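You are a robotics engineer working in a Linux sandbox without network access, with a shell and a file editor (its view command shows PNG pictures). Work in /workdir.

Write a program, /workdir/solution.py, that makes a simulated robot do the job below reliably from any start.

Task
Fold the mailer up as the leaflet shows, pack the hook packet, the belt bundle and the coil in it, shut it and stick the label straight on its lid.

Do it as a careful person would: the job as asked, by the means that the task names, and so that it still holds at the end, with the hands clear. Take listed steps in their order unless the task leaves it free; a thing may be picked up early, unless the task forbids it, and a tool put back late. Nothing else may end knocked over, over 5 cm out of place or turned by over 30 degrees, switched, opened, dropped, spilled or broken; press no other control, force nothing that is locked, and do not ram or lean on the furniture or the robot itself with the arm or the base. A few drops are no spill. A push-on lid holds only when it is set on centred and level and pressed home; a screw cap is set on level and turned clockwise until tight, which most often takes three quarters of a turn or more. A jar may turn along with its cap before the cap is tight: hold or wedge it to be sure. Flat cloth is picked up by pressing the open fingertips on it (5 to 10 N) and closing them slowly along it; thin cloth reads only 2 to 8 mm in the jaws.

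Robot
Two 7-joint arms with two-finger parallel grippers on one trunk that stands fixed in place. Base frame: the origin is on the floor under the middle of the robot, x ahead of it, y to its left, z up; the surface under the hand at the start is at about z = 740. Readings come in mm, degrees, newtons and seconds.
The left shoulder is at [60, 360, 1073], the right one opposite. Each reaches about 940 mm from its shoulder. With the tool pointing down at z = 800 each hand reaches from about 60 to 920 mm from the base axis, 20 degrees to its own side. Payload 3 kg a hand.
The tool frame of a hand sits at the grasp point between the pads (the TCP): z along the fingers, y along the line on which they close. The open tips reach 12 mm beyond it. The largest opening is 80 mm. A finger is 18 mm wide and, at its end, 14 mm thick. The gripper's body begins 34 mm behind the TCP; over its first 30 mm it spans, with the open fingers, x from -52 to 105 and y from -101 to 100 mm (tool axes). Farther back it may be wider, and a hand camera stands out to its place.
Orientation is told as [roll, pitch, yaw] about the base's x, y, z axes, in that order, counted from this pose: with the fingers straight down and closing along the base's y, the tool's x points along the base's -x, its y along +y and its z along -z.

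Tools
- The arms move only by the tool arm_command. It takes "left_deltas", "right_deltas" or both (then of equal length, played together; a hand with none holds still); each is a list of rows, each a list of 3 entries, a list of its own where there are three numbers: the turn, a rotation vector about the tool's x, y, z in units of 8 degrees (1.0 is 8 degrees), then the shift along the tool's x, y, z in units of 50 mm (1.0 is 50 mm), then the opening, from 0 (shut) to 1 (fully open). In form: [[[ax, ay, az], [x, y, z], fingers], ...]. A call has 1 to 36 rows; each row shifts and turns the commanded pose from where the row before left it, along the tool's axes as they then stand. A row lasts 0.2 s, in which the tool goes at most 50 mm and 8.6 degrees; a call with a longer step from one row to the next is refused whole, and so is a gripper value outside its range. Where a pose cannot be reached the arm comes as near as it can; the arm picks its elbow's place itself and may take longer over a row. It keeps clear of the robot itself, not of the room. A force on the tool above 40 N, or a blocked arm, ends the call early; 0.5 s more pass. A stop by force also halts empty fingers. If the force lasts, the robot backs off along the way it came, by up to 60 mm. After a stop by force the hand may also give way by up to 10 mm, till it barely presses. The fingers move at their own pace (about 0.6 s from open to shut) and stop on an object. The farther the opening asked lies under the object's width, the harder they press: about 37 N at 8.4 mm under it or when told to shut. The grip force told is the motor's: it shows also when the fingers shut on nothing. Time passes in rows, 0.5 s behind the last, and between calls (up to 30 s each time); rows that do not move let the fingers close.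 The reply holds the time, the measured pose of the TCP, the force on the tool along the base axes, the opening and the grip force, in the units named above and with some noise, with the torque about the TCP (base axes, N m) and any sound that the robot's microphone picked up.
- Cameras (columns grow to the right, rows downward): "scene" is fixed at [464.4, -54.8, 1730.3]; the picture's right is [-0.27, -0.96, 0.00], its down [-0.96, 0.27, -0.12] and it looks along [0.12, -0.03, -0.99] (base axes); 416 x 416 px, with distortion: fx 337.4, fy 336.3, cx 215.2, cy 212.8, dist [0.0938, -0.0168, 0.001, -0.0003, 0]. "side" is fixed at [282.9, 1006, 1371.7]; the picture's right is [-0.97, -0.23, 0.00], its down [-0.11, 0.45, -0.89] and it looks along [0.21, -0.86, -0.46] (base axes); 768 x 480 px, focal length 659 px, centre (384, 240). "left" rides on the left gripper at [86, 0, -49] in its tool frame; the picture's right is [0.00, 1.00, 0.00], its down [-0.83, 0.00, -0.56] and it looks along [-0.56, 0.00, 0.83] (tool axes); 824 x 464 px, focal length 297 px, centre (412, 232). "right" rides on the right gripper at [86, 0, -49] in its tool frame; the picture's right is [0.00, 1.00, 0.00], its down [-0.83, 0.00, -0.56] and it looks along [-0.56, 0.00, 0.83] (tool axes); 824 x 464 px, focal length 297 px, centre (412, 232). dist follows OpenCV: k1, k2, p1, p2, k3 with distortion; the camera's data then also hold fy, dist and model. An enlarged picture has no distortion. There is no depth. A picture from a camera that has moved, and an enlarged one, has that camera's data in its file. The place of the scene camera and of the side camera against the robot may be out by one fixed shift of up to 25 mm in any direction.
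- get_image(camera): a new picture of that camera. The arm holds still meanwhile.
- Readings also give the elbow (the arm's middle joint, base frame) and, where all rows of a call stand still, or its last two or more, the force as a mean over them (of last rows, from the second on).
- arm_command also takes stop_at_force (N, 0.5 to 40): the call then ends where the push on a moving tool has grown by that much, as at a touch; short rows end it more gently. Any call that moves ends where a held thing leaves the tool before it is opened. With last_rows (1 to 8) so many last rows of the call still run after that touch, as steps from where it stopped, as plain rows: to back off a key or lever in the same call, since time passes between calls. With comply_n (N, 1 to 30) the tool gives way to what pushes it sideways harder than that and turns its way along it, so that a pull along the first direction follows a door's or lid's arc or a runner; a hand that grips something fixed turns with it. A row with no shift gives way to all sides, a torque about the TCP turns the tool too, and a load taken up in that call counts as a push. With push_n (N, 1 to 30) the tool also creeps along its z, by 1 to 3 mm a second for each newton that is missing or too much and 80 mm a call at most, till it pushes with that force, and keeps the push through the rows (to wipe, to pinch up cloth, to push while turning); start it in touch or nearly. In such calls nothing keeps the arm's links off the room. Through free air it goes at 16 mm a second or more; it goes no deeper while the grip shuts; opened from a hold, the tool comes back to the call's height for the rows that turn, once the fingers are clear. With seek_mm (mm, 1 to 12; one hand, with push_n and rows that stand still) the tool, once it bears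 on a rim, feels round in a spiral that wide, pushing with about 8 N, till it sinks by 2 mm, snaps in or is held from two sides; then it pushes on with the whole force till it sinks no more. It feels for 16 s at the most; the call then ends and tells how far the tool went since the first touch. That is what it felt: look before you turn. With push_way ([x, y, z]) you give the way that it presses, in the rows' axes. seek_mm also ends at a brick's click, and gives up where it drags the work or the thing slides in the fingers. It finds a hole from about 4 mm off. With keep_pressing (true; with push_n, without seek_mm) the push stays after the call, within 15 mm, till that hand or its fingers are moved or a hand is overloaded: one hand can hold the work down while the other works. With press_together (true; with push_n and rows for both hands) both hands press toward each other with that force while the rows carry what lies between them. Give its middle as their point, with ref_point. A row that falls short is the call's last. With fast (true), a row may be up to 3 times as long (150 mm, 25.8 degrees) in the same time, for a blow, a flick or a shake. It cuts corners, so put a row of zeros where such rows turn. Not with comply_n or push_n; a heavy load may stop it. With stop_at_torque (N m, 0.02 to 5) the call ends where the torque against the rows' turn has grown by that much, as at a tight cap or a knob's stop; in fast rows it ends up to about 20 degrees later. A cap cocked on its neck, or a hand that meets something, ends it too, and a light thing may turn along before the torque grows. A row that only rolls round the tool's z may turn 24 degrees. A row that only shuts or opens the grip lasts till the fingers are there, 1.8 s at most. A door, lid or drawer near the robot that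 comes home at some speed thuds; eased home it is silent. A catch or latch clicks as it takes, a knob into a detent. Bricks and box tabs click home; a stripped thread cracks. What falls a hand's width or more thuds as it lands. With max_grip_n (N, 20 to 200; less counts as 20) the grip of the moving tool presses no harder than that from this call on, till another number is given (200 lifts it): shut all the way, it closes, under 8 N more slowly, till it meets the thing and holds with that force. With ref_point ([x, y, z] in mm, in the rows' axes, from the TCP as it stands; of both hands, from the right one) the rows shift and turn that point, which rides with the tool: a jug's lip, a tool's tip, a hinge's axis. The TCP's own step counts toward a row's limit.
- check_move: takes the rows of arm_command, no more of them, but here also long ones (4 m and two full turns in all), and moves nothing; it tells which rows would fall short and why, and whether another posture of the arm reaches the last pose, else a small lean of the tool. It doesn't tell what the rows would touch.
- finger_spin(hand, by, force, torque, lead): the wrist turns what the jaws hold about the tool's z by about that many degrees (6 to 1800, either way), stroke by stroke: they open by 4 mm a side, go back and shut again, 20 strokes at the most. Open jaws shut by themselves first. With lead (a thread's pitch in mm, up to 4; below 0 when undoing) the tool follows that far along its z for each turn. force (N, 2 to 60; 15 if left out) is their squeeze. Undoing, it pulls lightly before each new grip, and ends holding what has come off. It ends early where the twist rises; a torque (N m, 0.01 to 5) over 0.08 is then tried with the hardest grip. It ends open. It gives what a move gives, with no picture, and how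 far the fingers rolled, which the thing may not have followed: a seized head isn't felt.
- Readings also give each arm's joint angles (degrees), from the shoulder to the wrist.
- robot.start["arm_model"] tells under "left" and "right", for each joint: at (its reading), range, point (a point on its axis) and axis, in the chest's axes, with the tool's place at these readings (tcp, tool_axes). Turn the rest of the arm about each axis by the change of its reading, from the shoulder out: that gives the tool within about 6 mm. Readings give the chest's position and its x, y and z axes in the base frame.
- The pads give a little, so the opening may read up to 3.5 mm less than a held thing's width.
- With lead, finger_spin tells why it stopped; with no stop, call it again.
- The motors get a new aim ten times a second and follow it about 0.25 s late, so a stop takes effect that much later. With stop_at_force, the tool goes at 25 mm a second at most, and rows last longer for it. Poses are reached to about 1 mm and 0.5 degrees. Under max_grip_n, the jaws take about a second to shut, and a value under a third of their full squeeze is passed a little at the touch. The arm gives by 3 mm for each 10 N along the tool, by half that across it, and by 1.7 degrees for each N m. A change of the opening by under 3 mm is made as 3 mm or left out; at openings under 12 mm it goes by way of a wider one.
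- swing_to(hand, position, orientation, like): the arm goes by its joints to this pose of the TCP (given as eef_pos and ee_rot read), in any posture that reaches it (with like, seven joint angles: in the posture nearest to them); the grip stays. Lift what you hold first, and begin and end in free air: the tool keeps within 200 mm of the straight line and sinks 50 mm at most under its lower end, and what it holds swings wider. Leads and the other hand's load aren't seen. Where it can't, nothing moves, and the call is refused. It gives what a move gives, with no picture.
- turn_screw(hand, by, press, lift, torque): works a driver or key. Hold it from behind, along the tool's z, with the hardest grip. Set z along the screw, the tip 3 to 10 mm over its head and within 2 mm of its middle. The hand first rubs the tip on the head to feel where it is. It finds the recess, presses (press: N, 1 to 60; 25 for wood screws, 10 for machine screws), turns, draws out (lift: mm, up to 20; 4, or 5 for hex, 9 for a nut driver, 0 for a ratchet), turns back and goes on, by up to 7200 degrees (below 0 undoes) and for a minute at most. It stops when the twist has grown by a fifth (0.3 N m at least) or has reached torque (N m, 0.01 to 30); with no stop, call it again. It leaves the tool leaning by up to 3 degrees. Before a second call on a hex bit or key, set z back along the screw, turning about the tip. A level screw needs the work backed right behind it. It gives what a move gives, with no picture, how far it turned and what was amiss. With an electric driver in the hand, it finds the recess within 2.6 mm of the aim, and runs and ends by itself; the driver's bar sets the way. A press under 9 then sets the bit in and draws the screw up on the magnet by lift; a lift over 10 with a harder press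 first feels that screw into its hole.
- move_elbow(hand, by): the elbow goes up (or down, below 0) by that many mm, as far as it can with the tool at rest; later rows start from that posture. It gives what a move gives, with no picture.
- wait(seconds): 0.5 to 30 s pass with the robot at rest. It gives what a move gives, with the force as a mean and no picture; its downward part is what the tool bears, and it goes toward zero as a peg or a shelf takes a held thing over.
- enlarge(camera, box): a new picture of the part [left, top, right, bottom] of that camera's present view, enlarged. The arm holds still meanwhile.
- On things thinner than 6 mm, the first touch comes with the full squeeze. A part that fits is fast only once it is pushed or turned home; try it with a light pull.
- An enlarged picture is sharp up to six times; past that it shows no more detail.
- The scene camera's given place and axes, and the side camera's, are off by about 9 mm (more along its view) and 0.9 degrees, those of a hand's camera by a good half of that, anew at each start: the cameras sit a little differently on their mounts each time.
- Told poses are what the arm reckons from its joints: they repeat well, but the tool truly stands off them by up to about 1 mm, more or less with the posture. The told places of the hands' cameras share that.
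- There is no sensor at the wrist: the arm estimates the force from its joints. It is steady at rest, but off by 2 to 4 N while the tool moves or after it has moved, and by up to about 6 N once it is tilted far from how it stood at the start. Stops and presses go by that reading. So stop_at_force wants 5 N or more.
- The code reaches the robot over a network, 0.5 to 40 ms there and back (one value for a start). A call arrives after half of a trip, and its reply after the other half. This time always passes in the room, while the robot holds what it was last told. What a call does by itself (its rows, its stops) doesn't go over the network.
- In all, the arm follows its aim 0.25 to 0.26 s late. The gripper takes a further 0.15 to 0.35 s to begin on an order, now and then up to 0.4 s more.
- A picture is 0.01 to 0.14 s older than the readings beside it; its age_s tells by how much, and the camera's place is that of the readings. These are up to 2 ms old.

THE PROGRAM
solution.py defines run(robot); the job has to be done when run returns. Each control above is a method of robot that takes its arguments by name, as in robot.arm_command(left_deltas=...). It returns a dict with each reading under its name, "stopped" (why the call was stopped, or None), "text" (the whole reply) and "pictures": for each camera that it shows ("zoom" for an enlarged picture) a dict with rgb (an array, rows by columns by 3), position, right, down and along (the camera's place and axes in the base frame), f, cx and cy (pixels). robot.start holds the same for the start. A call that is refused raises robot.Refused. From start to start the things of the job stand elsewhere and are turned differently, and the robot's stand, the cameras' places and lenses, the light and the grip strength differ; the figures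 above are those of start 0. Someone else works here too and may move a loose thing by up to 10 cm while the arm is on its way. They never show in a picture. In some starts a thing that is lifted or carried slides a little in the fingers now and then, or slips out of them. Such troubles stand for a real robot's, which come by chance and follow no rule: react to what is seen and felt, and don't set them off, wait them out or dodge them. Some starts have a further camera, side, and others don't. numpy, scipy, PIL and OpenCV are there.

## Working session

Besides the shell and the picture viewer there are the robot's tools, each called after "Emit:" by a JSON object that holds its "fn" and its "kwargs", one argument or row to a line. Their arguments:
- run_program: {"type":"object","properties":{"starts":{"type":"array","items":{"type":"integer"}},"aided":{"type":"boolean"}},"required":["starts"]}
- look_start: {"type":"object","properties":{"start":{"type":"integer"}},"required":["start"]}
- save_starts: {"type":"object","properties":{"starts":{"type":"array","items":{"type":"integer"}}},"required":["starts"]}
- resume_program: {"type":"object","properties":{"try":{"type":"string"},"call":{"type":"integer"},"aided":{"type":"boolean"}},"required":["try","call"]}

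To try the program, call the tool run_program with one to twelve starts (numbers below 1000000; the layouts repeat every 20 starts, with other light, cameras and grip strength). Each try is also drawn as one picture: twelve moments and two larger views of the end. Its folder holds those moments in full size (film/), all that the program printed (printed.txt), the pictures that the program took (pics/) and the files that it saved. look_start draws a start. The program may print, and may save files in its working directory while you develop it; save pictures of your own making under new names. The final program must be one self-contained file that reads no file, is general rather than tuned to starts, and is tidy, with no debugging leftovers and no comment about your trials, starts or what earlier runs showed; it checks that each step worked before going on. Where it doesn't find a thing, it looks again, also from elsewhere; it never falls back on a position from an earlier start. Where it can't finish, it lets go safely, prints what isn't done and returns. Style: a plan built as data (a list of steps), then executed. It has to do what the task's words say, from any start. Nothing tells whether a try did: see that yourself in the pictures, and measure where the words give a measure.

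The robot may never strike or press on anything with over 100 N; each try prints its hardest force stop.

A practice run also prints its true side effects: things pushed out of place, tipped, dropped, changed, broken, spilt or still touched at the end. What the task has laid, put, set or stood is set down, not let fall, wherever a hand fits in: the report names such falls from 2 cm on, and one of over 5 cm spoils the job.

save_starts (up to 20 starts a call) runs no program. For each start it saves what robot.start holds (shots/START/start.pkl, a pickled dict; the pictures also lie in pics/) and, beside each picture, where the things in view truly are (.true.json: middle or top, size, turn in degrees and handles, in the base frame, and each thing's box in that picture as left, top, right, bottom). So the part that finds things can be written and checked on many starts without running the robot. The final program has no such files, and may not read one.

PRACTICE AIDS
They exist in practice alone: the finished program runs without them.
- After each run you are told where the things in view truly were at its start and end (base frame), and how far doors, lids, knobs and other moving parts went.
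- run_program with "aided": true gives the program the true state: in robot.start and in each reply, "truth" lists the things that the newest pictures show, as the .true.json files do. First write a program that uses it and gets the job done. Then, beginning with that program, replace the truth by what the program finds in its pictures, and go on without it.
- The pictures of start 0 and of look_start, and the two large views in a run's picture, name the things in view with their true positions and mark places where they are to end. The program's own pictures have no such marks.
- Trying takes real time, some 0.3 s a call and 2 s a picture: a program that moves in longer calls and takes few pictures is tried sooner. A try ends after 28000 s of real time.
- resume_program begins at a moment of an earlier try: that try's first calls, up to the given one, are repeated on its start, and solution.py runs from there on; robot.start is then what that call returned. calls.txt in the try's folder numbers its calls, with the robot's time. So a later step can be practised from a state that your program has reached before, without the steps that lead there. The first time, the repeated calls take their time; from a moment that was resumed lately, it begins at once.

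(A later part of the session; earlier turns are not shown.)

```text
Trouble at 'slide the blank to the bench's edge': the blank is not between the fingers
Trouble at 'fold the front wall up': stopped in row 7 (left hand): the force on the tool passed its limit at 40 N (the readings are from after the stop); the commanded pose is now the measured one
Trouble at 'fold the front wall up': stopped in row 12 (right hand): the held thing left the tool; the commanded pose is now the measured one
ok to step 19

start 86: the program ran to its end; ended at 947 s after 384 calls; force stops 0; side effects: none; picture: runs/091_start86/film.png
truly, at the start (base frame, mm): mailer middle [482.0, -63.0, 741.0], turned -152.0 degrees; hook packet middle [523.0, 195.0, 748.0], turned -39.0 degrees; mailer inside top [484.0, -66.0, 743.0], turned -152.0 degrees; belt bundle middle [402.0, 309.0, 748.0], turned -65.0 degrees; coil middle [346.0, 213.0, 748.0], turned 23.0 degrees; label middle [484.0, -450.0, 815.0], turned -63.0 degrees; mailer lid middle [563.0, -218.0, 741.0], turned to -0.0 degrees (shut 90.0, open 0.0); mailer left lid wing middle [667.0, -163.0, 741.0], turned to 0.0 degrees (shut 90.0, open 0.0); mailer back wall middle [523.0, -141.0, 741.0], turned to -0.0 degrees (shut 90.0, open 0.0); mailer tuck flap middle [602.0, -292.0, 741.0], turned to -0.0 degrees (shut 90.0, open 0.0); mailer left back ear middle [632.0, -82.0, 741.0], turned to 0.0 degrees (shut 90.0, open 0.0); mailer right lid wing middle [459.0, -272.0, 741.0], turned to 0.0 degrees (shut 90.0, open 0.0); mailer right back ear middle [413.0, -197.0, 741.0], turned to 0.0 degrees (shut 90.0, open 0.0); mailer left outer wall middle [604.0, 2.0, 741.0], turned to -0.0 degrees (shut 90.0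, open 0.0); mailer left wall top middle [637.0, 19.0, 741.0], turned to 0.0 degrees (shut 90.0, open 0.0); label feeder middle [518.0, -433.0, 777.0], turned -63.0 degrees
truly, at the end (base frame, mm): mailer middle [448.0, -14.0, 741.0], turned -93.0 degrees; hook packet middle [449.0, -17.0, 751.0], turned -3.0 degrees; mailer inside top [452.0, -14.0, 743.0], turned -93.0 degrees; belt bundle middle [449.0, -70.0, 751.0], turned -20.0 degrees; coil middle [452.0, 38.0, 751.0], turned 66.0 degrees; label middle [450.0, -34.0, 810.0], turned -93.0 degrees; mailer lid middle [449.0, -14.0, 808.0], turned to 91.5 degrees (shut 90.0, open 0.0); mailer right wall top middle [443.0, -114.0, 811.0], turned to 84.9 degrees (shut 90.0, open 0.0); mailer left wall top middle [453.0, 86.0, 811.0], turned to 86.7 degrees (shut 90.0, open 0.0); mailer back wall middle [502.0, -17.0, 776.0], turned to 91.0 degrees (shut 90.0, open 0.0); mailer right lid wing middle [446.0, -104.0, 783.0], turned to 93.6 degrees (shut 90.0, open 0.0); mailer front wall middle [394.0, -11.0, 776.0], turned to 89.3 degrees (shut 90.0, open 0.0); mailer tuck flap middle [397.0, -12.0, 775.0], turned to 88.1 degrees (shut 90.0, open 0.0); mailer right inner wall middle [444.0, -110.0, 777.0], turned to 94.5 degrees (shut 90.0, open 0.0); mailer right outer wall middle [443.0, -117.0, 776.0], turned to 89.6 degrees (shut 90.0, open 0.0); mailer right back ear middle [473.0, -116.0, 774.0], turned to 89.5 degrees (shut 90.0, open 0.0)
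truly, parts that move: mailer lid turns from 90 (shut) to 0 (open) degrees: -0 at the start, -41.3 to 91.5 on the way, 91.5 at the end; mailer left lid wing turns from 90 (shut) to 0 (open) degrees: 0 at the start, -1.3 to 162.7 on the way, 94.6 at the end; mailer back wall turns from 90 (shut) to 0 (open) degrees: -0 at the start, -0.7 to 91.2 on the way, 91 at the end; mailer tuck flap turns from 90 (shut) to 0 (open) degrees: -0 at the start, -0.1 to 129 on the way, 88.1 at the end; mailer left back ear turns from 90 (shut) to 0 (open) degrees: 0 at the start, -66.1 to 150.1 on the way, 89.5 at the end; mailer right lid wing turns from 90 (shut) to 0 (open) degrees: 0 at the start, 0 to 159.1 on the way, 93.6 at the end; mailer right back ear turns from 90 (shut) to 0 (open) degrees: 0 at the start, -66.1 to 148.5 on the way, 89.5 at the end; mailer left outer wall turns from 90 (shut) to 0 (open) degrees: -0 at the start, -0.7 to 90.4 on the way, 89.6 at the end
ok to step 19

start 87: the program ran to its end; ended at 269 s after 101 calls; force stops 0; side effects: none; picture: runs/091_start87/film.png
truly, at the start (base frame, mm): mailer middle [653.0, -46.0, 741.0], turned 113.0 degrees; hook packet middle [442.0, 184.0, 748.0], turned -47.0 degrees; mailer inside top [650.0, -47.0, 743.0], turned 113.0 degrees; belt bundle middle [582.0, 383.0, 748.0], turned 8.0 degrees; coil middle [428.0, 304.0, 748.0], turned -32.0 degrees; label middle [710.0, -361.0, 815.0], turned -85.0 degrees; mailer left outer wall middle [707.0, -173.0, 741.0], turned to -0.0 degrees (shut 90.0, open 0.0); mailer left back ear middle [621.0, -194.0, 741.0], turned to 0.0 degrees (shut 90.0, open 0.0); mailer left wall top middle [721.0, -208.0, 741.0], turned to 0.0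 degrees (shut 90.0, open 0.0); mailer left inner wall middle [736.0, -242.0, 741.0], turned to 0.0 degrees (shut 90.0, open 0.0); mailer left front ear middle [782.0, -126.0, 741.0], turned to -0.0 degrees (shut 90.0, open 0.0); mailer back wall middle [572.0, -80.0, 741.0], turned to -0.0 degrees (shut 90.0, open 0.0); mailer left lid wing middle [537.0, -222.0, 741.0], turned to 0.0 degrees (shut 90.0, open 0.0); label feeder middle [748.0, -358.0, 777.0], turned -85.0 degrees; mailer right inner wall middle [571.0, 151.0, 741.0], turned to 0.0 degrees (shut 90.0, open 0.0); mailer front wall middle [735.0, -12.0, 741.0], turned to 0.0 degrees (shut 90.0, open 0.0)
truly, at the end (base frame, mm): mailer middle [524.0, 39.0, 742.0], turned -179.0 degrees; hook packet middle [478.0, 401.0, 748.0], turned -47.0 degrees; mailer inside top [525.0, 35.0, 743.0], turned -179.0 degrees; belt bundle middle [582.0, 383.0, 748.0], turned 8.0 degrees; coil middle [428.0, 304.0, 748.0], turned -32.0 degrees; label middle [710.0, -361.0, 815.0], turned -85.0 degrees; mailer tuck flap middle [530.0, -220.0, 742.0], turned to 0.0 degrees (shut 90.0, open 0.0); mailer lid middle [528.0, -136.0, 742.0], turned to 0.0 degrees (shut 90.0, open 0.0); mailer front wall middle [522.0, 127.0, 742.0], turned to 0.0 degrees (shut 90.0, open 0.0); mailer right lid wing middle [411.0, -139.0, 742.0], turned to 0.0 degrees (shut 90.0, open 0.0); mailer left lid wing middle [646.0, -134.0, 742.0], turned to 0.0 degrees (shut 90.0, open 0.0); mailer left front ear middle [646.0, 129.0, 742.0], turned to 0.0 degrees (shut 90.0, open 0.0); mailer right front ear middle [399.0, 123.0, 742.0], turned to 0.0 degrees (shut 90.0, open 0.0); mailer back wall middle [526.0, -50.0, 742.0], turned to -0.0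 degrees (shut 90.0, open 0.0); mailer right back ear middle [402.0, -51.0, 742.0], turned to 0.0 degrees (shut 90.0, open 0.0); label feeder middle [748.0, -358.0, 777.0], turned -85.0 degrees
truly, parts that move: mailer left outer wall turns from 90 (shut) to 0 (open) degrees: -0 at the start, -0 to -0 on the way, -0 at the end; mailer left back ear turns from 90 (shut) to 0 (open) degrees: 0 at the start, 0 to 0 on the way, 0 at the end; mailer left wall top turns from 90 (shut) to 0 (open) degrees: 0 at the start, 0 to 0.1 on the way, 0.1 at the end; mailer left inner wall turns from 90 (shut) to 0 (open) degrees: 0 at the start, 0 to 0 on the way, 0 at the end; mailer left front ear turns from 90 (shut) to 0 (open) degrees: -0 at the start, -0 to -0 on the way, 0 at the end; mailer back wall turns from 90 (shut) to 0 (open) degrees: -0 at the start, -0 to -0 on the way, -0 at the end; mailer left lid wing turns from 90 (shut) to 0 (open) degrees: 0 at the start, 0 to 0 on the way, 0 at the end; mailer right inner wall turns from 90 (shut) to 0 (open) degrees: 0 at the start, 0 to 0 on the way, 0 at the end
Trouble at 'slide the blank to the bench's edge': the blank is not between the fingers
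Trouble at 'slide the blank to the bench's edge': the blank is not between the fingers
Trouble at 'slide the blank to the bench's edge': the blank is not between the fingers
Trouble at 'slide the blank to the bench's edge': the blank is not between the fingers
GAVE UP at slide the blank to the bench's edge : the check does not hold

start 88: the program ran to its end; ended at 1031 s after 417 calls; force stops 3, the hardest at 40 N; side effects: none; picture: runs/091_start88/film.png
truly, at the start (base frame, mm): mailer middle [526.0, -183.0, 741.0], turned 89.0 degrees; hook packet middle [310.0, 326.0, 748.0], turned -56.0 degrees; mailer inside top [522.0, -183.0, 743.0], turned 89.0 degrees; belt bundle middle [483.0, 300.0, 748.0], turned 152.0 degrees; coil middle [404.0, 148.0, 748.0], turned 119.0 degrees; label middle [392.0, -501.0, 815.0], turned -114.0 degrees; mailer left outer wall middle [523.0, -321.0, 741.0], turned to -0.0 degrees (shut 90.0, open 0.0); mailer left front ear middle [610.0, -308.0, 741.0], turned to -0.0 degrees (shut 90.0, open 0.0); mailer front wall middle [614.0, -185.0, 741.0], turned to 0.0 degrees (shut 90.0, open 0.0); mailer left wall top middle [522.0, -358.0, 741.0], turned to 0.0 degrees (shut 90.0, open 0.0); mailer left back ear middle [436.0, -305.0, 741.0], turned to 0.0 degrees (shut 90.0, open 0.0); mailer back wall middle [437.0, -181.0, 741.0], turned to -0.0 degrees (shut 90.0, open 0.0); mailer left inner wall middle [521.0, -396.0, 741.0], turned to 0.0 degrees (shut 90.0, open 0.0); mailer right front ear middle [616.0, -61.0, 741.0], turned to -0.0 degrees (shut 90.0, open 0.0); mailer right outer wall middle [529.0, -45.0, 741.0], turned to -0.0 degrees (shut 90.0, open 0.0); mailer left lid wing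 middle [348.0, -296.0, 741.0], turned to 0.0 degrees (shut 90.0, open 0.0)
truly, at the end (base frame, mm): mailer middle [453.0, -13.0, 741.0], turned -93.0 degrees; hook packet middle [455.0, -16.0, 751.0], turned -3.0 degrees; mailer inside top [457.0, -13.0, 743.0], turned -93.0 degrees; belt bundle middle [452.0, -70.0, 751.0], turned -165.0 degrees; coil middle [457.0, 40.0, 751.0], turned 163.0 degrees; label middle [455.0, -34.0, 810.0], turned -93.0 degrees; mailer lid middle [453.0, -13.0, 808.0], turned to 91.5 degrees (shut 90.0, open 0.0); mailer right wall top middle [448.0, -113.0, 811.0], turned to 83.4 degrees (shut 90.0, open 0.0); mailer left wall top middle [458.0, 87.0, 811.0], turned to 85.6 degrees (shut 90.0, open 0.0); mailer back wall middle [506.0, -16.0, 776.0], turned to 91.0 degrees (shut 90.0, open 0.0); mailer right lid wing middle [450.0, -104.0, 783.0], turned to 92.0 degrees (shut 90.0, open 0.0); mailer front wall middle [399.0, -10.0, 776.0], turned to 89.3 degrees (shut 90.0, open 0.0); mailer tuck flap middle [402.0, -10.0, 775.0], turned to 88.1 degrees (shut 90.0, open 0.0); mailer right inner wall middle [448.0, -109.0, 777.0], turned to 96.0 degrees (shut 90.0, open 0.0); mailer right outer wall middle [448.0, -116.0, 776.0], turned to 89.6 degrees (shut 90.0, open 0.0); mailer right front ear middle [417.0, -111.0, 775.0], turned to 89.6 degrees (shut 90.0, open 0.0)
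truly, parts that move: mailer left outer wall turns from 90 (shut) to 0 (open) degrees: -0 at the start, -1.3 to 90.4 on the way, 89.6 at the end; mailer left front ear turns from 90 (shut) to 0 (open) degrees: -0 at the start, -0 to 161.4 on the way, 89.7 at the end; mailer front wall turns from 90 (shut) to 0 (open) degrees: 0 at the start, 0 to 132.3 on the way, 89.3 at the end; mailer left wall top turns from 90 (shut) to 0 (open) degrees: 0 at the start, 0 to 99.2 on the way, 85.6 at the end; mailer left back ear turns from 90 (shut) to 0 (open) degrees: 0 at the start, -65.1 to 151.1 on the way, 89.5 at the end; mailer back wall turns from 90 (shut) to 0 (open) degrees: -0 at the start, -1.2 to 92.6 on the way, 91 at the end; mailer left inner wall turns from 90 (shut) to 0 (open) degrees: 0 at the start, 0 to 102.5 on the way, 93.8 at the end; mailer right front ear turns from 90 (shut) to 0 (open) degrees: -0 at the start, -0 to 162.8 on the way, 89.6 at the end
Trouble at 'slide the blank to the bench's edge': the blank is not between the fingers
Trouble at 'slide the blank to the bench's edge': the blank is not between the fingers
ok to step 19

start 89: the program ran to its end; ended at 992 s after 396 calls; force stops 3, the hardest at 40 N; side effects: none; picture: runs/091_start89/film.png
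truly, at the start (base frame, mm): mailer middle [485.0, 62.0, 741.0], turned -72.0 degrees; hook packet middle [373.0, 372.0, 748.0], turned -75.0 degrees; mailer inside top [489.0, 63.0, 743.0], turned -72.0 degrees; belt bundle middle [370.0, 476.0, 748.0], turned 135.0 degrees; coil middle [577.0, 380.0, 748.0], turned -95.0 degrees; label middle [460.0, -316.0, 815.0], turned -93.0 degrees; mailer right front ear middle [441.0, -83.0, 741.0], turned to -0.0 degrees (shut 90.0, open 0.0); mailer right outer wall middle [528.0, -69.0, 741.0], turned to -0.0 degrees (shut 90.0, open 0.0); mailer right wall top middle [540.0, -105.0, 741.0], turned to 0.0 degrees (shut 90.0, open 0.0); mailer right inner wall middle [552.0, -140.0, 741.0], turned to 0.0 degrees (shut 90.0, open 0.0); mailer front wall middle [401.0, 34.0, 741.0], turned to 0.0 degrees (shut 90.0, open 0.0); mailer right back ear middle [607.0, -28.0, 741.0], turned to 0.0 degrees (shut 90.0, open 0.0); mailer back wall middle [569.0, 90.0, 741.0], turned to -0.0 degrees (shut 90.0, open 0.0); mailer left inner wall middle [417.0, 264.0, 741.0], turned to 0.0 degrees (shut 90.0, open 0.0); label feeder middle [498.0, -318.0, 777.0], turned -93.0 degrees; mailer right lid wing middle [688.0, 6.0, 741.0], turned to 0.0 degrees (shut 90.0, open 0.0)
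truly, at the end (base frame, mm): mailer middle [449.0, -11.0, 741.0], turned -92.0 degrees; hook packet middle [451.0, -15.0, 751.0], turned -1.0 degrees; mailer inside top [453.0, -11.0, 743.0], turned -92.0 degrees; belt bundle middle [447.0, -67.0, 751.0], turned 179.0 degrees; coil middle [453.0, 40.0, 751.0], turned -55.0 degrees; label middle [450.0, -32.0, 810.0], turned -92.0 degrees; mailer lid middle [449.0, -11.0, 808.0], turned to 91.5 degrees (shut 90.0, open 0.0); mailer right wall top middle [445.0, -111.0, 811.0], turned to 85.0 degrees (shut 90.0, open 0.0); mailer left wall top middle [453.0, 89.0, 811.0], turned to 86.5 degrees (shut 90.0, open 0.0); mailer back wall middle [502.0, -13.0, 776.0], turned to 91.0 degrees (shut 90.0, open 0.0); mailer right lid wing middle [447.0, -103.0, 783.0], turned to 90.1 degrees (shut 90.0, open 0.0); mailer front wall middle [395.0, -8.0, 776.0], turned to 89.3 degrees (shut 90.0, open 0.0); mailer tuck flap middle [398.0, -9.0, 775.0], turned to 88.1 degrees (shut 90.0, open 0.0); mailer right inner wall middle [445.0, -107.0, 777.0], turned to 94.4 degrees (shut 90.0, open 0.0); mailer right outer wall middle [445.0, -114.0, 776.0], turned to 89.6 degrees (shut 90.0, open 0.0); mailer right back ear middle [474.0, -112.0, 774.0], turned to 89.5 degrees (shut 90.0, open 0.0)
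truly, parts that move: mailer right front ear turns from 90 (shut) to 0 (open) degrees: -0 at the start, -0 to 161 on the way, 89.5 at the end; mailer right outer wall turns from 90 (shut) to 0 (open) degrees: -0 at the start, -3.6 to 90.4 on the way, 89.6 at the end; mailer right wall top turns from 90 (shut) to 0 (open) degrees: 0 at the start, -0.5 to 99.3 on the way, 85 at the end; mailer right inner wall turns from 90 (shut) to 0 (open) degrees: 0 at the start, 0 to 108.2 on the way, 94.4 at the end; mailer front wall turns from 90 (shut) to 0 (open) degrees: 0 at the start, 0 to 126.5 on the way, 89.3 at the end; mailer right back ear turns from 90 (shut) to 0 (open) degrees: 0 at the start, -68.5 to 146.9 on the way, 89.5 at the end; mailer back wall turns from 90 (shut) to 0 (open) degrees: -0 at the start, -1.2 to 91.9 on the way, 91 at the end; mailer left inner wall turns from 90 (shut) to 0 (open) degrees: 0 at the start, 0 to 105.9 on the way, 92.9 at the end
ok to step 19

start 90: the program ran to its end; ended at 1044 s after 420 calls; force stops 4, the hardest at 40 N; side effects: none; picture: runs/091_start90/film.png
truly, at the start (base frame, mm): mailer middle [541.0, -161.0, 741.0], turned 5.0 degrees; hook packet middle [505.0, 267.0, 748.0], turned -61.0 degrees; mailer inside top [541.0, -157.0, 743.0], turned 5.0 degrees; belt bundle middle [293.0, 121.0, 748.0], turned 52.0 degrees; coil middle [406.0, 184.0, 748.0], turned 161.0 degrees; label middle [561.0, -391.0, 815.0], turned -116.0 degrees; mailer front wall middle [549.0, -249.0, 741.0], turned to 0.0 degrees (shut 90.0, open 0.0); mailer left front ear middle [426.0, -259.0, 741.0], turned to -0.0 degrees (shut 90.0, open 0.0); mailer left outer wall middle [404.0, -174.0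, 741.0], turned to -0.0 degrees (shut 90.0, open 0.0); mailer tuck flap middle [517.0, 97.0, 741.0], turned to -0.0 degrees (shut 90.0, open 0.0); mailer left wall top middle [366.0, -177.0, 741.0], turned to 0.0 degrees (shut 90.0, open 0.0); label feeder middle [595.0, -407.0, 777.0], turned -116.0 degrees; mailer back wall middle [533.0, -73.0, 741.0], turned to -0.0 degrees (shut 90.0, open 0.0); mailer right front ear middle [673.0, -236.0, 741.0], turned to -0.0 degrees (shut 90.0, open 0.0); mailer left back ear middle [410.0, -86.0, 741.0], turned to 0.0 degrees (shut 90.0, open 0.0); mailer left inner wall middle [329.0, -181.0, 741.0], turned to 0.0 degrees (shut 90.0, open 0.0)
truly, at the end (base frame, mm): mailer middle [451.0, -12.0, 741.0], turned -92.0 degrees; hook packet middle [452.0, -15.0, 751.0], turned -2.0 degrees; mailer inside top [455.0, -12.0, 743.0], turned -92.0 degrees; belt bundle middle [449.0, -69.0, 751.0], turned 96.0 degrees; coil middle [452.0, 40.0, 751.0], turned -148.0 degrees; label middle [451.0, -34.0, 810.0], turned -93.0 degrees; mailer lid middle [451.0, -12.0, 808.0], turned to 91.5 degrees (shut 90.0, open 0.0); mailer right wall top middle [447.0, -112.0, 811.0], turned to 83.0 degrees (shut 90.0, open 0.0); mailer left wall top middle [455.0, 88.0, 811.0], turned to 88.5 degrees (shut 90.0, open 0.0); mailer right lid wing middle [449.0, -103.0, 783.0], turned to 93.2 degrees (shut 90.0, open 0.0); mailer back wall middle [504.0, -14.0, 776.0], turned to 91.0 degrees (shut 90.0, open 0.0); mailer front wall middle [397.0, -10.0, 776.0], turned to 89.3 degrees (shut 90.0, open 0.0); mailer tuck flap middle [400.0, -10.0, 775.0], turned to 88.1 degrees (shut 90.0, open 0.0); mailer right inner wall middle [447.0, -109.0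, 777.0], turned to 96.4 degrees (shut 90.0, open 0.0); mailer right outer wall middle [447.0, -116.0, 776.0], turned to 89.6 degrees (shut 90.0, open 0.0); mailer right front ear middle [417.0, -111.0, 775.0], turned to 89.5 degrees (shut 90.0, open 0.0)
truly, parts that move: mailer front wall turns from 90 (shut) to 0 (open) degrees: 0 at the start, 0 to 126.7 on the way, 89.3 at the end; mailer left front ear turns from 90 (shut) to 0 (open) degrees: -0 at the start, -0.7 to 160.9 on the way, 89.5 at the end; mailer left outer wall turns from 90 (shut) to 0 (open) degrees: -0 at the start, -1 to 90.4 on the way, 89.6 at the end; mailer tuck flap turns from 90 (shut) to 0 (open) degrees: -0 at the start, -0 to 129.4 on the way, 88.1 at the end; mailer left wall top turns from 90 (shut) to 0 (open) degrees: 0 at the start, -0.2 to 99 on the way, 88.5 at the end; mailer back wall turns from 90 (shut) to 0 (open) degrees: -0 at the start, -0.6 to 92.6 on the way, 91 at the end; mailer right front ear turns from 90 (shut) to 0 (open) degrees: -0 at the start, -1.8 to 161.9 on the way, 89.5 at the end; mailer left back ear turns from 90 (shut) to 0 (open) degrees: 0 at the start, -61.7 to 149.9 on the way, 89.5 at the end
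Trouble at 'fold the front wall up': stopped in row 14 (right hand): the held thing left the tool; the commanded pose is now the measured one
ok to step 19

start 93: the program ran to its end; ended at 316 s after 146 calls; force stops 2, the hardest at 40 N; side effects: none; picture: runs/091_start93/film.png
truly, at the start (base frame, mm): mailer middle [554.0, 146.0, 741.0], turned -156.0 degrees; hook packet middle [369.0, 350.0, 748.0], turned -36.0 degrees; mailer inside top [556.0, 143.0, 743.0], turned -156.0 degrees; belt bundle middle [297.0, 188.0, 748.0], turned 166.0 degrees; coil middle [526.0, 366.0, 748.0], turned -145.0 degrees; label middle [576.0, -378.0, 815.0], turned -102.0 degrees; mailer right back ear middle [476.0, 17.0, 741.0], turned to 0.0 degrees (shut 90.0, open 0.0); mailer right inner wall middle [359.0, 61.0, 741.0], turned to 0.0 degrees (shut 90.0, open 0.0); mailer right lid wing middle [517.0, -61.0, 741.0], turned to 0.0 degrees (shut 90.0, open 0.0); mailer right wall top middle [393.0, 76.0, 741.0], turned to 0.0 degrees (shut 90.0, open 0.0); mailer right outer wall middle [428.0, 91.0, 741.0], turned to -0.0 degrees (shut 90.0, open 0.0); mailer front wall middle [519.0, 227.0, 741.0], turned to 0.0 degrees (shut 90.0, open 0.0); mailer right front ear middle [406.0, 176.0, 741.0], turned to -0.0 degrees (shut 90.0, open 0.0); mailer back wall middle [590.0, 65.0, 741.0], turned to -0.0 degrees (shut 90.0, open 0.0); mailer lid middle [625.0, -14.0, 741.0], turned to -0.0 degrees (shut 90.0, open 0.0); mailer left front ear middle [633.0, 276.0, 741.0], turned to -0.0 degrees (shut 90.0, open 0.0)
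truly, at the end (base frame, mm): mailer middle [522.0, -19.0, 742.0], turned -86.0 degrees; hook packet middle [379.0, 410.0, 748.0], turned -36.0 degrees; mailer inside top [526.0, -19.0, 743.0], turned -86.0 degrees; belt bundle middle [480.0, 450.0, 748.0], turned 166.0 degrees; coil middle [580.0, 420.0, 748.0], turned -145.0 degrees; label middle [576.0, -378.0, 815.0], turned -102.0 degrees; mailer right inner wall middle [537.0, -232.0, 742.0], turned to -0.1 degrees (shut 90.0, open 0.0); mailer left inner wall middle [507.0, 193.0, 742.0], turned to 0.2 degrees (shut 90.0, open 0.0); mailer right wall top middle [534.0, -195.0, 742.0], turned to -0.1 degrees (shut 90.0, open 0.0); label feeder middle [614.0, -386.0, 777.0], turned -102.0 degrees; mailer left wall top middle [510.0, 156.0, 742.0], turned to 0.3 degrees (shut 90.0, open 0.0); mailer right outer wall middle [531.0, -157.0, 742.0], turned to 0.1 degrees (shut 90.0, open 0.0); mailer left outer wall middle [512.0, 119.0, 742.0], turned to 0.0 degrees (shut 90.0, open 0.0); mailer left back ear middle [600.0, 110.0, 742.0], turned to 0.0 degrees (shut 90.0, open 0.0); mailer right back ear middle [617.0, -137.0, 742.0], turned to 0.6 degrees (shut 90.0, open 0.0); mailer right front ear middle [443.0, -149.0, 742.0], turned to 0.0 degrees (shut 90.0, open 0.0)
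truly, parts that move: mailer right back ear turns from 90 (shut) to 0 (open) degrees: 0 at the start, 0 to 0.6 on the way, 0.6 at the end; mailer right inner wall turns from 90 (shut) to 0 (open) degrees: 0 at the start, -0.1 to 0 on the way, -0.1 at the end; mailer right lid wing turns from 90 (shut) to 0 (open) degrees: 0 at the start, 0 to 0 on the way, 0 at the end; mailer right wall top turns from 90 (shut) to 0 (open) degrees: 0 at the start, -0.1 to 0 on the way, -0.1 at the end; mailer right outer wall turns from 90 (shut) to 0 (open) degrees: -0 at the start, -0.3 to 0.2 on the way, 0.1 at the end; mailer front wall turns from 90 (shut) to 0 (open) degrees: 0 at the start, 0 to 5.5 on the way, 0.4 at the end; mailer right front ear turns from 90 (shut) to 0 (open) degrees: -0 at the start, -0 to -0 on the way, 0 at the end; mailer back wall turns from 90 (shut) to 0 (open) degrees: -0 at the start, -0.1 to 4.2 on the way, -0.1 at the end
Trouble at 'fold the front wall up': stopped in row 10 (right hand): the held thing left the tool; the commanded pose is now the measured one
Trouble at 'fold the front wall up': there is no card in the fingers
Trouble at 'fold the front wall up': there is no card in the fingers
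Trouble at 'fold the front wall up': there is no card in the fingers
Trouble at 'fold the front wall up': there is no card in the fingers
Trouble at 'fold the front wall up': there is no card in the fingers
Trouble at 'fold the front wall up': there is no card in the fingers
Trouble at 'fold the front wall up': there is no card in the fingers
GAVE UP at fold the front wall up : the check does not hold

start 95: the program ran to its end; ended at 941 s after 374 calls; force stops 2, the hardest at 40 N; side effects: none; picture: runs/091_start95/film.png
truly, at the start (base frame, mm): mailer middle [463.0, 67.0, 741.0], turned -157.0 degrees; hook packet middle [408.0, 275.0, 748.0], turned 156.0 degrees; mailer inside top [465.0, 64.0, 743.0], turned -157.0 degrees; belt bundle middle [312.0, 233.0, 748.0], turned -6.0 degrees; coil middle [306.0, 413.0, 748.0], turned 140.0 degrees; label middle [587.0, -323.0, 815.0], turned -126.0 degrees; mailer back wall middle [497.0, -14.0, 741.0], turned to -0.0 degrees (shut 90.0, open 0.0); mailer lid middle [531.0, -94.0, 741.0], turned to -0.0 degrees (shut 90.0, open 0.0); mailer right back ear middle [382.0, -61.0, 741.0], turned to 0.0 degrees (shut 90.0, open 0.0); mailer right lid wing middle [422.0, -139.0, 741.0], turned to 0.0 degrees (shut 90.0, open 0.0); mailer tuck flap middle [563.0, -171.0, 741.0], turned to -0.0 degrees (shut 90.0, open 0.0); mailer left back ear middle [611.0, 35.0, 741.0], turned to 0.0 degrees (shut 90.0, open 0.0); mailer left lid wing middle [639.0, -49.0, 741.0], turned to 0.0 degrees (shut 90.0, open 0.0); mailer right outer wall middle [336.0, 14.0, 741.0], turned to -0.0 degrees (shut 90.0, open 0.0); mailer right wall top middle [301.0, 0.0, 741.0], turned to 0.0 degrees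 (shut 90.0, open 0.0); mailer left outer wall middle [590.0, 121.0, 741.0], turned to -0.0 degrees (shut 90.0, open 0.0)
truly, at the end (base frame, mm): mailer middle [451.0, -11.0, 741.0], turned -93.0 degrees; hook packet middle [453.0, -14.0, 751.0], turned 177.0 degrees; mailer inside top [455.0, -12.0, 743.0], turned -93.0 degrees; belt bundle middle [450.0, -68.0, 751.0], turned 35.0 degrees; coil middle [454.0, 42.0, 751.0], turned -177.0 degrees; label middle [451.0, -33.0, 810.0], turned -93.0 degrees; mailer lid middle [452.0, -11.0, 808.0], turned to 91.5 degrees (shut 90.0, open 0.0); mailer right wall top middle [446.0, -111.0, 811.0], turned to 83.4 degrees (shut 90.0, open 0.0); mailer left wall top middle [457.0, 89.0, 811.0], turned to 86.9 degrees (shut 90.0, open 0.0); mailer right lid wing middle [448.0, -101.0, 783.0], turned to 94.6 degrees (shut 90.0, open 0.0); mailer back wall middle [505.0, -14.0, 776.0], turned to 91.0 degrees (shut 90.0, open 0.0); mailer front wall middle [397.0, -8.0, 776.0], turned to 89.3 degrees (shut 90.0, open 0.0); mailer tuck flap middle [400.0, -9.0, 775.0], turned to 88.1 degrees (shut 90.0, open 0.0); mailer right inner wall middle [446.0, -108.0, 777.0], turned to 95.9 degrees (shut 90.0, open 0.0); mailer right outer wall middle [446.0, -115.0, 776.0], turned to 89.6 degrees (shut 90.0, open 0.0); mailer right front ear middle [416.0, -110.0, 775.0], turned to 89.5 degrees (shut 90.0, open 0.0)
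truly, parts that move: mailer back wall turns from 90 (shut) to 0 (open) degrees: -0 at the start, -0.7 to 91.1 on the way, 91 at the end; mailer lid turns from 90 (shut) to 0 (open) degrees: -0 at the start, -42.7 to 91.5 on the way, 91.5 at the end; mailer right back ear turns from 90 (shut) to 0 (open) degrees: 0 at the start, -63.7 to 150.1 on the way, 89.5 at the end; mailer right lid wing turns from 90 (shut) to 0 (open) degrees: 0 at the start, 0 to 161.1 on the way, 94.6 at the end; mailer tuck flap turns from 90 (shut) to 0 (open) degrees: -0 at the start, -0.5 to 126.7 on the way, 88.1 at the end; mailer left back ear turns from 90 (shut) to 0 (open) degrees: 0 at the start, -63.7 to 151 on the way, 89.5 at the end; mailer left lid wing turns from 90 (shut) to 0 (open) degrees: 0 at the start, -1.6 to 160.1 on the way, 93.1 at the end; mailer right outer wall turns from 90 (shut) to 0 (open) degrees: -0 at the start, -5.3 to 90.3 on the way, 89.6 at the end
ok to step 19

start 97: the program ran to its end; ended at 279 s after 125 calls; force stops 2, the hardest at 40 N; side effects: none; picture: runs/091_start97/film.png
truly, at the start (base frame, mm): mailer middle [413.0, 147.0, 741.0], turned -130.0 degrees; hook packet middle [489.0, 439.0, 748.0], turned 76.0 degrees; mailer inside top [416.0, 144.0, 743.0], turned -130.0 degrees; belt bundle middle [378.0, 376.0, 748.0], turned -79.0 degrees; coil middle [666.0, 202.0, 748.0], turned -170.0 degrees; label middle [619.0, -325.0, 815.0], turned -67.0 degrees; mailer right lid wing middle [471.0, -56.0, 741.0], turned to 0.0 degrees (shut 90.0, open 0.0); mailer right back ear middle [400.0, -4.0, 741.0], turned to 0.0 degrees (shut 90.0, open 0.0); mailer left front ear middle [427.0, 298.0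, 741.0], turned to -0.0 degrees (shut 90.0, open 0.0); mailer lid middle [547.0, 34.0, 741.0], turned to -0.0 degrees (shut 90.0, open 0.0); mailer tuck flap middle [611.0, -20.0, 741.0], turned to -0.0 degrees (shut 90.0, open 0.0); mailer back wall middle [481.0, 90.0, 741.0], turned to -0.0 degrees (shut 90.0, open 0.0); mailer left wall top middle [527.0, 281.0, 741.0], turned to 0.0 degrees (shut 90.0, open 0.0); mailer left inner wall middle [551.0, 310.0, 741.0], turned to 0.0 degrees (shut 90.0, open 0.0); mailer left outer wall middle [502.0, 252.0, 741.0], turned to -0.0 degrees (shut 90.0, open 0.0); mailer right outer wall middle [324.0, 41.0, 741.0], turned to -0.0 degrees (shut 90.0, open 0.0)
truly, at the end (base frame, mm): mailer middle [527.0, 49.0, 742.0], turned -85.0 degrees; hook packet middle [489.0, 439.0, 748.0], turned 76.0 degrees; mailer inside top [531.0, 49.0, 743.0], turned -85.0 degrees; belt bundle middle [380.0, 459.0, 748.0], turned -79.0 degrees; coil middle [670.0, 399.0, 748.0], turned -170.0 degrees; label middle [619.0, -325.0, 815.0], turned -67.0 degrees; mailer right inner wall middle [545.0, -164.0, 742.0], turned to 0.3 degrees (shut 90.0, open 0.0); mailer right wall top middle [542.0, -127.0, 742.0], turned to 0.3 degrees (shut 90.0, open 0.0); mailer left inner wall middle [509.0, 261.0, 742.0], turned to 0.0 degrees (shut 90.0, open 0.0); mailer left wall top middle [512.0, 224.0, 742.0], turned to 0.1 degrees (shut 90.0, open 0.0); label feeder middle [654.0, -310.0, 777.0], turned -67.0 degrees; mailer right outer wall middle [538.0, -89.0, 742.0], turned to -0.0 degrees (shut 90.0, open 0.0); mailer left back ear middle [603.0, 179.0, 742.0], turned to 0.0 degrees (shut 90.0, open 0.0); mailer left outer wall middle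 [515.0, 186.0, 742.0], turned to -0.0 degrees (shut 90.0, open 0.0); mailer right back ear middle [624.0, -68.0, 742.0], turned to 0.0 degrees (shut 90.0, open 0.0); mailer right front ear middle [450.0, -82.0, 742.0], turned to 0.2 degrees (shut 90.0, open 0.0)
truly, parts that move: mailer right lid wing turns from 90 (shut) to 0 (open) degrees: 0 at the start, 0 to 0 on the way, 0 at the end; mailer right back ear turns from 90 (shut) to 0 (open) degrees: 0 at the start, 0 to 0 on the way, 0 at the end; mailer left front ear turns from 90 (shut) to 0 (open) degrees: -0 at the start, -0 to -0 on the way, -0 at the end; mailer lid turns from 90 (shut) to 0 (open) degrees: -0 at the start, -0 to 4.6 on the way, 3 at the end; mailer tuck flap turns from 90 (shut) to 0 (open) degrees: -0 at the start, -0 to 2.3 on the way, 1.7 at the end; mailer back wall turns from 90 (shut) to 0 (open) degrees: -0 at the start, -0.1 to 3.9 on the way, -0.1 at the end; mailer left wall top turns from 90 (shut) to 0 (open) degrees: 0 at the start, 0 to 0.1 on the way, 0.1 at the end; mailer left inner wall turns from 90 (shut) to 0 (open) degrees: 0 at the start, 0 to 0 on the way, 0 at the end
Trouble at 'fold the front wall up': stopped in row 10 (right hand): the held thing left the tool; the commanded pose is now the measured one
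Trouble at 'fold the front wall up': there is no card in the fingers
Trouble at 'fold the front wall up': there is no card in the fingers
Trouble at 'fold the front wall up': there is no card in the fingers
Trouble at 'fold the front wall up': there is no card in the fingers
Trouble at 'fold the front wall up': there is no card in the fingers
Trouble at 'fold the front wall up': there is no card in the fingers
Trouble at 'fold the front wall up': there is no card in the fingers
GAVE UP at fold the front wall up : the check does not hold

start 98: the program ran to its end; ended at 934 s after 371 calls; force stops 0; side effects: none; picture: runs/091_start98/film.png
truly, at the start (base frame, mm): mailer middle [564.0, -75.0, 741.0], turned -127.0 degrees; hook packet middle [760.0, 328.0, 748.0], turned 79.0 degrees; mailer inside top [567.0, -77.0, 743.0], turned -127.0 degrees; belt bundle middle [558.0, 346.0, 748.0], turned -149.0 degrees; coil middle [645.0, 243.0, 748.0], turned -107.0 degrees; label middle [538.0, -451.0, 815.0], turned -99.0 degrees; mailer back wall middle [635.0, -127.0, 741.0], turned to -0.0 degrees (shut 90.0, open 0.0); mailer lid middle [705.0, -179.0, 741.0], turned to -0.0 degrees (shut 90.0, open 0.0); mailer right back ear middle [560.0, -226.0, 741.0], turned to 0.0 degrees (shut 90.0, open 0.0); mailer right lid wing middle [635.0, -273.0, 741.0], turned to 0.0 degrees (shut 90.0, open 0.0); mailer tuck flap middle [772.0, -229.0, 741.0], turned to -0.0 degrees (shut 90.0, open 0.0); mailer right outer wall middle [482.0, -186.0, 741.0], turned to -0.0 degrees (shut 90.0, open 0.0); mailer left front ear middle [568.0, 77.0, 741.0], turned to -0.0 degrees (shut 90.0, open 0.0); mailer left back ear middle [708.0, -27.0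, 741.0], turned to 0.0 degrees (shut 90.0, open 0.0); mailer left lid wing middle [775.0, -84.0, 741.0], turned to 0.0 degrees (shut 90.0, open 0.0); mailer right wall top middle [459.0, -216.0, 741.0], turned to 0.0 degrees (shut 90.0, open 0.0)
truly, at the end (base frame, mm): mailer middle [460.0, -12.0, 741.0], turned -93.0 degrees; hook packet middle [459.0, -15.0, 751.0], turned 177.0 degrees; mailer inside top [464.0, -12.0, 743.0], turned -93.0 degrees; belt bundle middle [458.0, -68.0, 751.0], turned -106.0 degrees; coil middle [461.0, 40.0, 751.0], turned -63.0 degrees; label middle [456.0, -31.0, 810.0], turned -93.0 degrees; mailer lid middle [460.0, -12.0, 808.0], turned to 91.5 degrees (shut 90.0, open 0.0); mailer right wall top middle [454.0, -112.0, 811.0], turned to 82.0 degrees (shut 90.0, open 0.0); mailer left wall top middle [465.0, 88.0, 811.0], turned to 85.0 degrees (shut 90.0, open 0.0); mailer back wall middle [513.0, -15.0, 776.0], turned to 91.0 degrees (shut 90.0, open 0.0); mailer right lid wing middle [457.0, -102.0, 783.0], turned to 93.3 degrees (shut 90.0, open 0.0); mailer front wall middle [406.0, -9.0, 776.0], turned to 89.3 degrees (shut 90.0, open 0.0); mailer tuck flap middle [409.0, -9.0, 775.0], turned to 88.1 degrees (shut 90.0, open 0.0); mailer right inner wall middle [455.0, -108.0, 778.0], turned to 97.4 degrees (shut 90.0, open 0.0); mailer right outer wall middle [454.0, -115.0, 776.0], turned to 89.7 degrees (shut 90.0, open 0.0); mailer right front ear middle [424.0, -110.0, 775.0], turned to 89.5 degrees (shut 90.0, open 0.0)
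truly, parts that move: mailer back wall turns from 90 (shut) to 0 (open) degrees: -0 at the start, -0.8 to 92.6 on the way, 91 at the end; mailer lid turns from 90 (shut) to 0 (open) degrees: -0 at the start, -41.5 to 91.5 on the way, 91.5 at the end; mailer right back ear turns from 90 (shut) to 0 (open) degrees: 0 at the start, -61.7 to 149.5 on the way, 89.5 at the end; mailer right lid wing turns from 90 (shut) to 0 (open) degrees: 0 at the start, 0 to 159.1 on the way, 93.3 at the end; mailer tuck flap turns from 90 (shut) to 0 (open) degrees: -0 at the start, -0.5 to 126.5 on the way, 88.1 at the end; mailer right outer wall turns from 90 (shut) to 0 (open) degrees: -0 at the start, -5 to 90.4 on the way, 89.7 at the end; mailer left front ear turns from 90 (shut) to 0 (open) degrees: -0 at the start, -0.5 to 164.6 on the way, 89.5 at the end; mailer left back ear turns from 90 (shut) to 0 (open) degrees: 0 at the start, -61.7 to 149 on the way, 89.5 at the end
ok to step 19
```

```bash
cd /workdir; for s in 93 97; do dev/L 091_start$s 3 26 210 | sed -E 's/J\[[^]]*\] ?//g' | grep -v "^   J" | cut -c1-200; done; for s in 85 90; do dev/L 091_start$s 3 60 210 | sed -E 's/J\[[^]]*\] ?//g' | grep -E "lift_front|!!|LOOK" | cut -c1-190 | head -24; done
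```

```text
== 3 fold the front wall up
 66 158.4  L[-2,0,-2] w79.7 >336,10,742 y-90 t0 
 67 159.1  R[2,-1,-1] w79.9 >336,10,742 y-90 t0 
 68 163.7 lift_front:1297/fold_front L[0,-1,1] w0.0 R[1,-2,0] w79.9 >336,10,742 y-90 t0 
 69 164.8 lift_front:1298/fold_front R[1,-1,-2] w79.9 >336,10,742 y-90 t0 
 70 169.8 lift_front:1300/fold_front L[6,1,0] w0.0 m3 >333,9,742 y-90 t0 
 71 171.7 lift_front:1307/fold_front R[-1,-2,-1] w79.9 >333,10,766 y-90 t11 ba=4 li=5 fl=2
 72 173.8 lift_front:1309/fold_front L[-1,0,1] w0.0 m72 R[2,-2,-1] w79.9 m66 >393,2,767 y-89 t11 fr=2 stopped in row 8 (left hand): 40N
 73 176.4 lift_front:1309/fold_front L[-1,0,1] w0.0 m14 R[2,-2,-2] w79.9 m12 >455,-2,769 y-87 t10 li=3 stopped in row 10 (left hand): 40N
 74 177.7 lift_front:1309/fold_front L[-2,-1,-1] w0.0 R[2,-2,-2] w79.9 >468,-2,769 y-87 t10 
 75 179.4 lift_front:1310/fold_front R[1,-2,-3] w79.9 >472,-8,767 y-85 t9 
 76 185.0 lift_front:1311/fold_front R[2,-2,-1] w3.6 >473,-17,761 y-84 t9 fr=5
 77 188.7 lift_front:1312/fold_front L[-1,-1,0] w0.0 >473,-17,761 y-84 t9 
 78 191.3 fold_front:1327 R[2,-1,0] w0.0 m53 >522,-19,742 y-86 t0 fr=0 ba=-0 stopped in row 10 (right hand): the held thing left the tool
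!! Trouble at 'fold the front wall up': stopped in row 10 (right hand): the held thing left the tool
 79 193.0 let_go:962 R[2,0,0] w30.0 >522,-19,742 y-86 t0 
 80 195.3 let_go:964 R[2,-1,-2] w30.0 >522,-19,742 y-86 t0 
 81 197.9 views:907/look L[0,-1,-1] w79.9 R[2,-1,-2] w79.9 >522,-19,742 y-86 t0 
LOOK True [0.79] 2.2s at [521.9, -20.6, -86.1] off [-0.1, -1.6, -0.1] tilt 0 | fr 29/0 | true li=3 fl=2
 84 201.9  L[-2,-1,-1] w79.9 >522,-19,742 y-86 t0 
 85 203.5  R[2,-1,-1] w79.9 >522,-19,742 y-86 t0 
 86 207.2 take:324/fold_front R[1,-1,-1] w58.1 >522,-19,742 y-86 t0 
 87 210.3 take:325/fold_front R[1,-1,-1] w0.0 >522,-19,742 y-86 t0 
!! Trouble at 'fold the front wall up': there is no card in the fingers
 88 212.1 let_go:962 R[1,-1,-1] w30.0 >522,-19,742 y-86 t0 
== 3 fold the front wall up
 45 119.1  L[-2,-1,1] w79.8 >384,79,741 y-89 t0 
 46 120.5  R[0,-1,0] w79.5 >384,79,741 y-89 t0 
 47 125.0 lift_front:1297/fold_front L[-1,0,0] w0.0 R[0,0,-1] w79.5 >384,79,741 y-89 t0 
 48 126.2 lift_front:1298/fold_front R[0,-1,-1] w79.5 >387,79,742 y-89 t0 
 49 131.1 lift_front:1300/fold_front L[6,2,1] w0.0 m4 >384,79,742 y-89 t0 
 50 133.1 lift_front:1307/fold_front R[-4,-1,-3] w80.0 m2 >383,79,767 y-89 t11 ba=4 li=5 fl=2
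 51 135.2 lift_front:1309/fold_front L[-1,1,2] w0.0 m52 R[-1,-1,-1] w79.5 m46 >427,69,768 y-88 t10  stopped in row 8 (left hand): 40N
 52 136.3 lift_front:1309/fold_front L[-2,1,2] w0.0 m49 R[-1,0,-2] w79.5 m42 >431,68,770 y-88 t10  stopped in row 3 (left hand): 40N
 53 139.0 lift_front:1309/fold_front L[-2,2,1] w0.0 R[-2,0,-1] w79.5 >479,66,770 y-88 t10 
 54 140.8 lift_front:1310/fold_front R[0,0,0] w79.5 >483,60,768 y-86 t9 li=3
 55 146.3 lift_front:1311/fold_front R[0,1,0] w3.5 >484,53,764 y-84 t9 fr=4
 56 150.1 lift_front:1312/fold_front L[0,1,-1] w0.0 >484,53,763 y-84 t9 
 57 152.3 fold_front:1327 R[-1,-1,-1] w0.0 m55 >527,49,742 y-85 t0 fr=0 ba=-0 stopped in row 10 (right hand): the held thing left the tool
!! Trouble at 'fold the front wall up': stopped in row 10 (right hand): the held thing left the tool
 58 154.1 let_go:962 R[0,-1,-2] w29.9 >527,49,742 y-85 t0 
 59 156.4 let_go:964 R[1,0,-3] w29.9 >527,49,742 y-85 t0 
 60 159.1 views:907/look L[1,0,-1] w79.5 R[-1,1,0] w80.0 >527,49,742 y-85 t0 
LOOK True [0.81] 3.0s at [526.6, 49.4, -85.2] off [-0.4, 0.4, -0.2] tilt 0 | fr 29/0 | true li=3 fl=2
 63 163.0  L[0,0,0] w79.5 >527,49,742 y-85 t0 
 64 164.2  R[1,-1,-1] w80.0 >527,49,742 y-85 t0 
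 65 167.7 take:324/fold_front R[-2,0,-1] w58.0 >527,49,742 y-85 t0 
 66 170.6 take:325/fold_front R[-2,0,-1] w0.0 >527,49,742 y-85 t0 
!! Trouble at 'fold the front wall up': there is no card in the fingers
 67 172.4 let_go:962 R[-2,0,-1] w29.9 >527,49,742 y-85 t0 
 78 168.1 lift_front:1297/fold_front L[2,-1,3] w0.0 R[0,-1,3] w79.5 >432,37,742 y-86 t0 
 79 169.3 lift_front:1298/fold_front R[0,0,1] w79.5 >432,37,742 y-86 t0 
 80 174.2 lift_front:1300/fold_front L[6,1,1] w0.0 m4 R[-6,-3,2] w79.9 m2 >428,36,742 y-86 t0 
 81 176.1 lift_front:1307/fold_front R[-3,-1,2] w79.9 m2 >428,36,766 y-86 t11 ba=4 li=5 fl=2
 82 177.5 lift_front:1309/fold_front L[1,-1,2] w9.9 m45 R[0,-1,3] w79.7 m31 >437,29,768 y-86 t11  stopped in row 5 (left hand): 40N
 83 179.2 lift_front:1309/fold_front L[1,1,1] w0.0 m35 R[1,-1,2] w79.7 m22 >447,28,769 y-86 t11  stopped in row 6 (left hand): 40N
 84 180.9 lift_front:1309/fold_front L[0,1,0] w0.0 m26 R[-1,-2,3] w79.7 m18 >456,26,768 y-85 t9 li=3 stopped in row 6 (left hand): 40N
 85 182.7 lift_front:1309/fold_front L[-3,0,2] w0.0 m16 R[1,0,2] w79.7 m11 >465,25,769 y-85 t9  stopped in row 7 (left hand): 40N
!! Trouble at 'fold the front wall up': stopped in row 7 (left hand): 40N
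LOOK True [0.98] 1.1s at [459.5, 18.0, -88.1] off [-0.5, 0.0, -0.1] tilt 0 |  | true 
LOOK True [0.94] 1.0s at [433.7, 38.2, -87.8] off [-1.3, -0.8, 0.2] tilt 0 |  | true 
106 220.6 lift_front:1297/fold_front L[0,-2,0] w0.0 R[1,0,2] w79.9 >435,39,742 y-88 t0 
107 221.7 lift_front:1298/fold_front R[-1,0,2] w79.9 >435,39,742 y-88 t0 
108 226.6 lift_front:1300/fold_front L[7,3,3] w0.0 m3 R[-7,-3,2] w79.9 m3 >431,37,742 y-87 t0 
109 228.6 lift_front:1307/fold_front R[-4,-1,2] w79.9 >431,37,766 y-87 t11 ba=4 li=5
110 230.4 lift_front:1309/fold_front L[1,0,1] w10.1 m32 R[-2,0,2] w79.9 m22 >447,29,771 y-87 t11  stopped in row 7 (left hand): 40N
111 231.6 lift_front:1309/fold_front L[1,1,1] w0.0 m30 R[0,0,3] w79.9 m20 >450,29,771 y-87 t10  stopped in row 4 (left hand): 40N
112 234.0 lift_front:1309/fold_front L[0,-1,0] w0.0 m12 R[0,-1,4] w79.9 m7 >467,27,771 y-86 t9 li=3 stopped in row 10 (left hand): 40N
113 235.5 lift_front:1309/fold_front L[-4,1,6] w0.0 R[0,-2,2] w79.9 >478,25,770 y-86 t9 ba=2
114 237.2 lift_front:1310/fold_front R[-2,0,3] w79.9 >482,19,768 y-85 t8 
115 242.8 lift_front:1311/fold_front R[2,-2,4] w4.3 >480,13,760 y-84 t10 fr=7 ba=5
116 246.5 lift_front:1312/fold_front L[1,-1,0] w0.0 >480,13,760 y-84 t10 
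!! Trouble at 'fold the front wall up': stopped in row 12 (right hand): the held thing left the tool
LOOK True [0.8] 2.4s at [530.9, 8.1, -84.8] off [-1.1, 0.1, -0.8] tilt 0 | fr 23/0 | true li=4
 71 176.2 lift_front:1297/fold_front L[-2,0,-1] w0.0 R[3,0,0] w79.9 >334,30,742 y-89 t0 
 72 177.3 lift_front:1298/fold_front R[1,0,0] w79.9 >334,30,742 y-89 t0 
 73 182.3 lift_front:1300/fold_front L[4,2,1] w0.0 m4 >332,29,742 y-89 t0 
 74 184.2 lift_front:1307/fold_front R[-2,-2,-1] w79.9 >332,29,766 y-89 t11 ba=4 li=4
 75 186.7 lift_front:1309/fold_front L[-1,-2,0] w0.0 m50 R[2,0,-1] w79.9 m46 >407,23,768 y-88 t11 fl=2 stopped in row 10 (left hand): 40N
 76 188.8 lift_front:1309/fold_front L[-3,1,-1] w0.0 m18 R[1,0,-1] w79.9 m14 >442,17,769 y-87 t10  stopped in row 8 (left hand): 40N
 77 189.9 lift_front:1309/fold_front L[0,0,0] w0.0 m9 R[1,1,-1] w79.9 m8 >451,16,768 y-86 t9  stopped in row 4 (left hand): 40N
 78 191.2 lift_front:1309/fold_front L[-1,0,-2] w0.0 R[2,0,0] w79.9 >460,15,769 y-86 t9 
 79 193.0 lift_front:1310/fold_front R[1,0,0] w79.9 >464,7,767 y-84 t9 ba=2 li=2
 80 198.5 lift_front:1311/fold_front R[4,0,1] w3.8 >459,4,757 y-84 t10 fr=11 ba=7
 81 202.2 lift_front:1312/fold_front L[-1,0,-1] w0.0 >459,3,757 y-84 t10 
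!! Trouble at 'fold the front wall up': stopped in row 14 (right hand): the held thing left the tool
LOOK True [0.73] 2.8s at [514.3, -0.2, -85.5] off [-0.7, -1.2, -0.5] tilt 0 | fr 24/0 | true li=3
LOOK True [0.76] 1.0s at [335.1, 29.0, -89.8] off [0.1, -2.0, 0.2] tilt 0 |  | true li=3
101 244.8 lift_front:1297/fold_front L[-2,1,0] w0.0 R[1,0,1] w79.9 >335,31,742 y-90 t0 li=0 fl=0
102 245.9 lift_front:1298/fold_front R[2,1,1] w79.9 >337,31,741 y-90 t0 
103 250.9 lift_front:1300/fold_front L[7,1,-2] w0.0 m3 >333,30,742 y-90 t0 
104 253.1 lift_front:1307/fold_front R[-3,-2,0] w79.9 >333,30,765 y-90 t12 ba=5 li=5
105 255.9 lift_front:1309/fold_front L[1,0,-1] w0.0 m35 R[1,-1,0] w79.9 m32 >422,22,769 y-88 t10 li=3 fl=2 stopped in row 12 (left hand): 40N
106 257.7 lift_front:1309/fold_front L[-2,-1,0] w0.0 R[0,0,0] w79.9 >457,20,771 y-88 t10 
107 259.4 lift_front:1310/fold_front R[0,0,0] w79.9 >459,15,769 y-86 t9 ba=2
108 264.9 lift_front:1311/fold_front R[3,1,1] w2.7 >442,12,751 y-87 t7 fr=33 li=0
109 268.7 lift_front:1312/fold_front L[-2,-1,-2] w0.0 m2 >441,12,751 y-88 t7 ba=6
110 269.6 lift_front:1312/fold_front L[-2,-1,-2] w0.0 m2 >441,12,751 y-88 t7 
```

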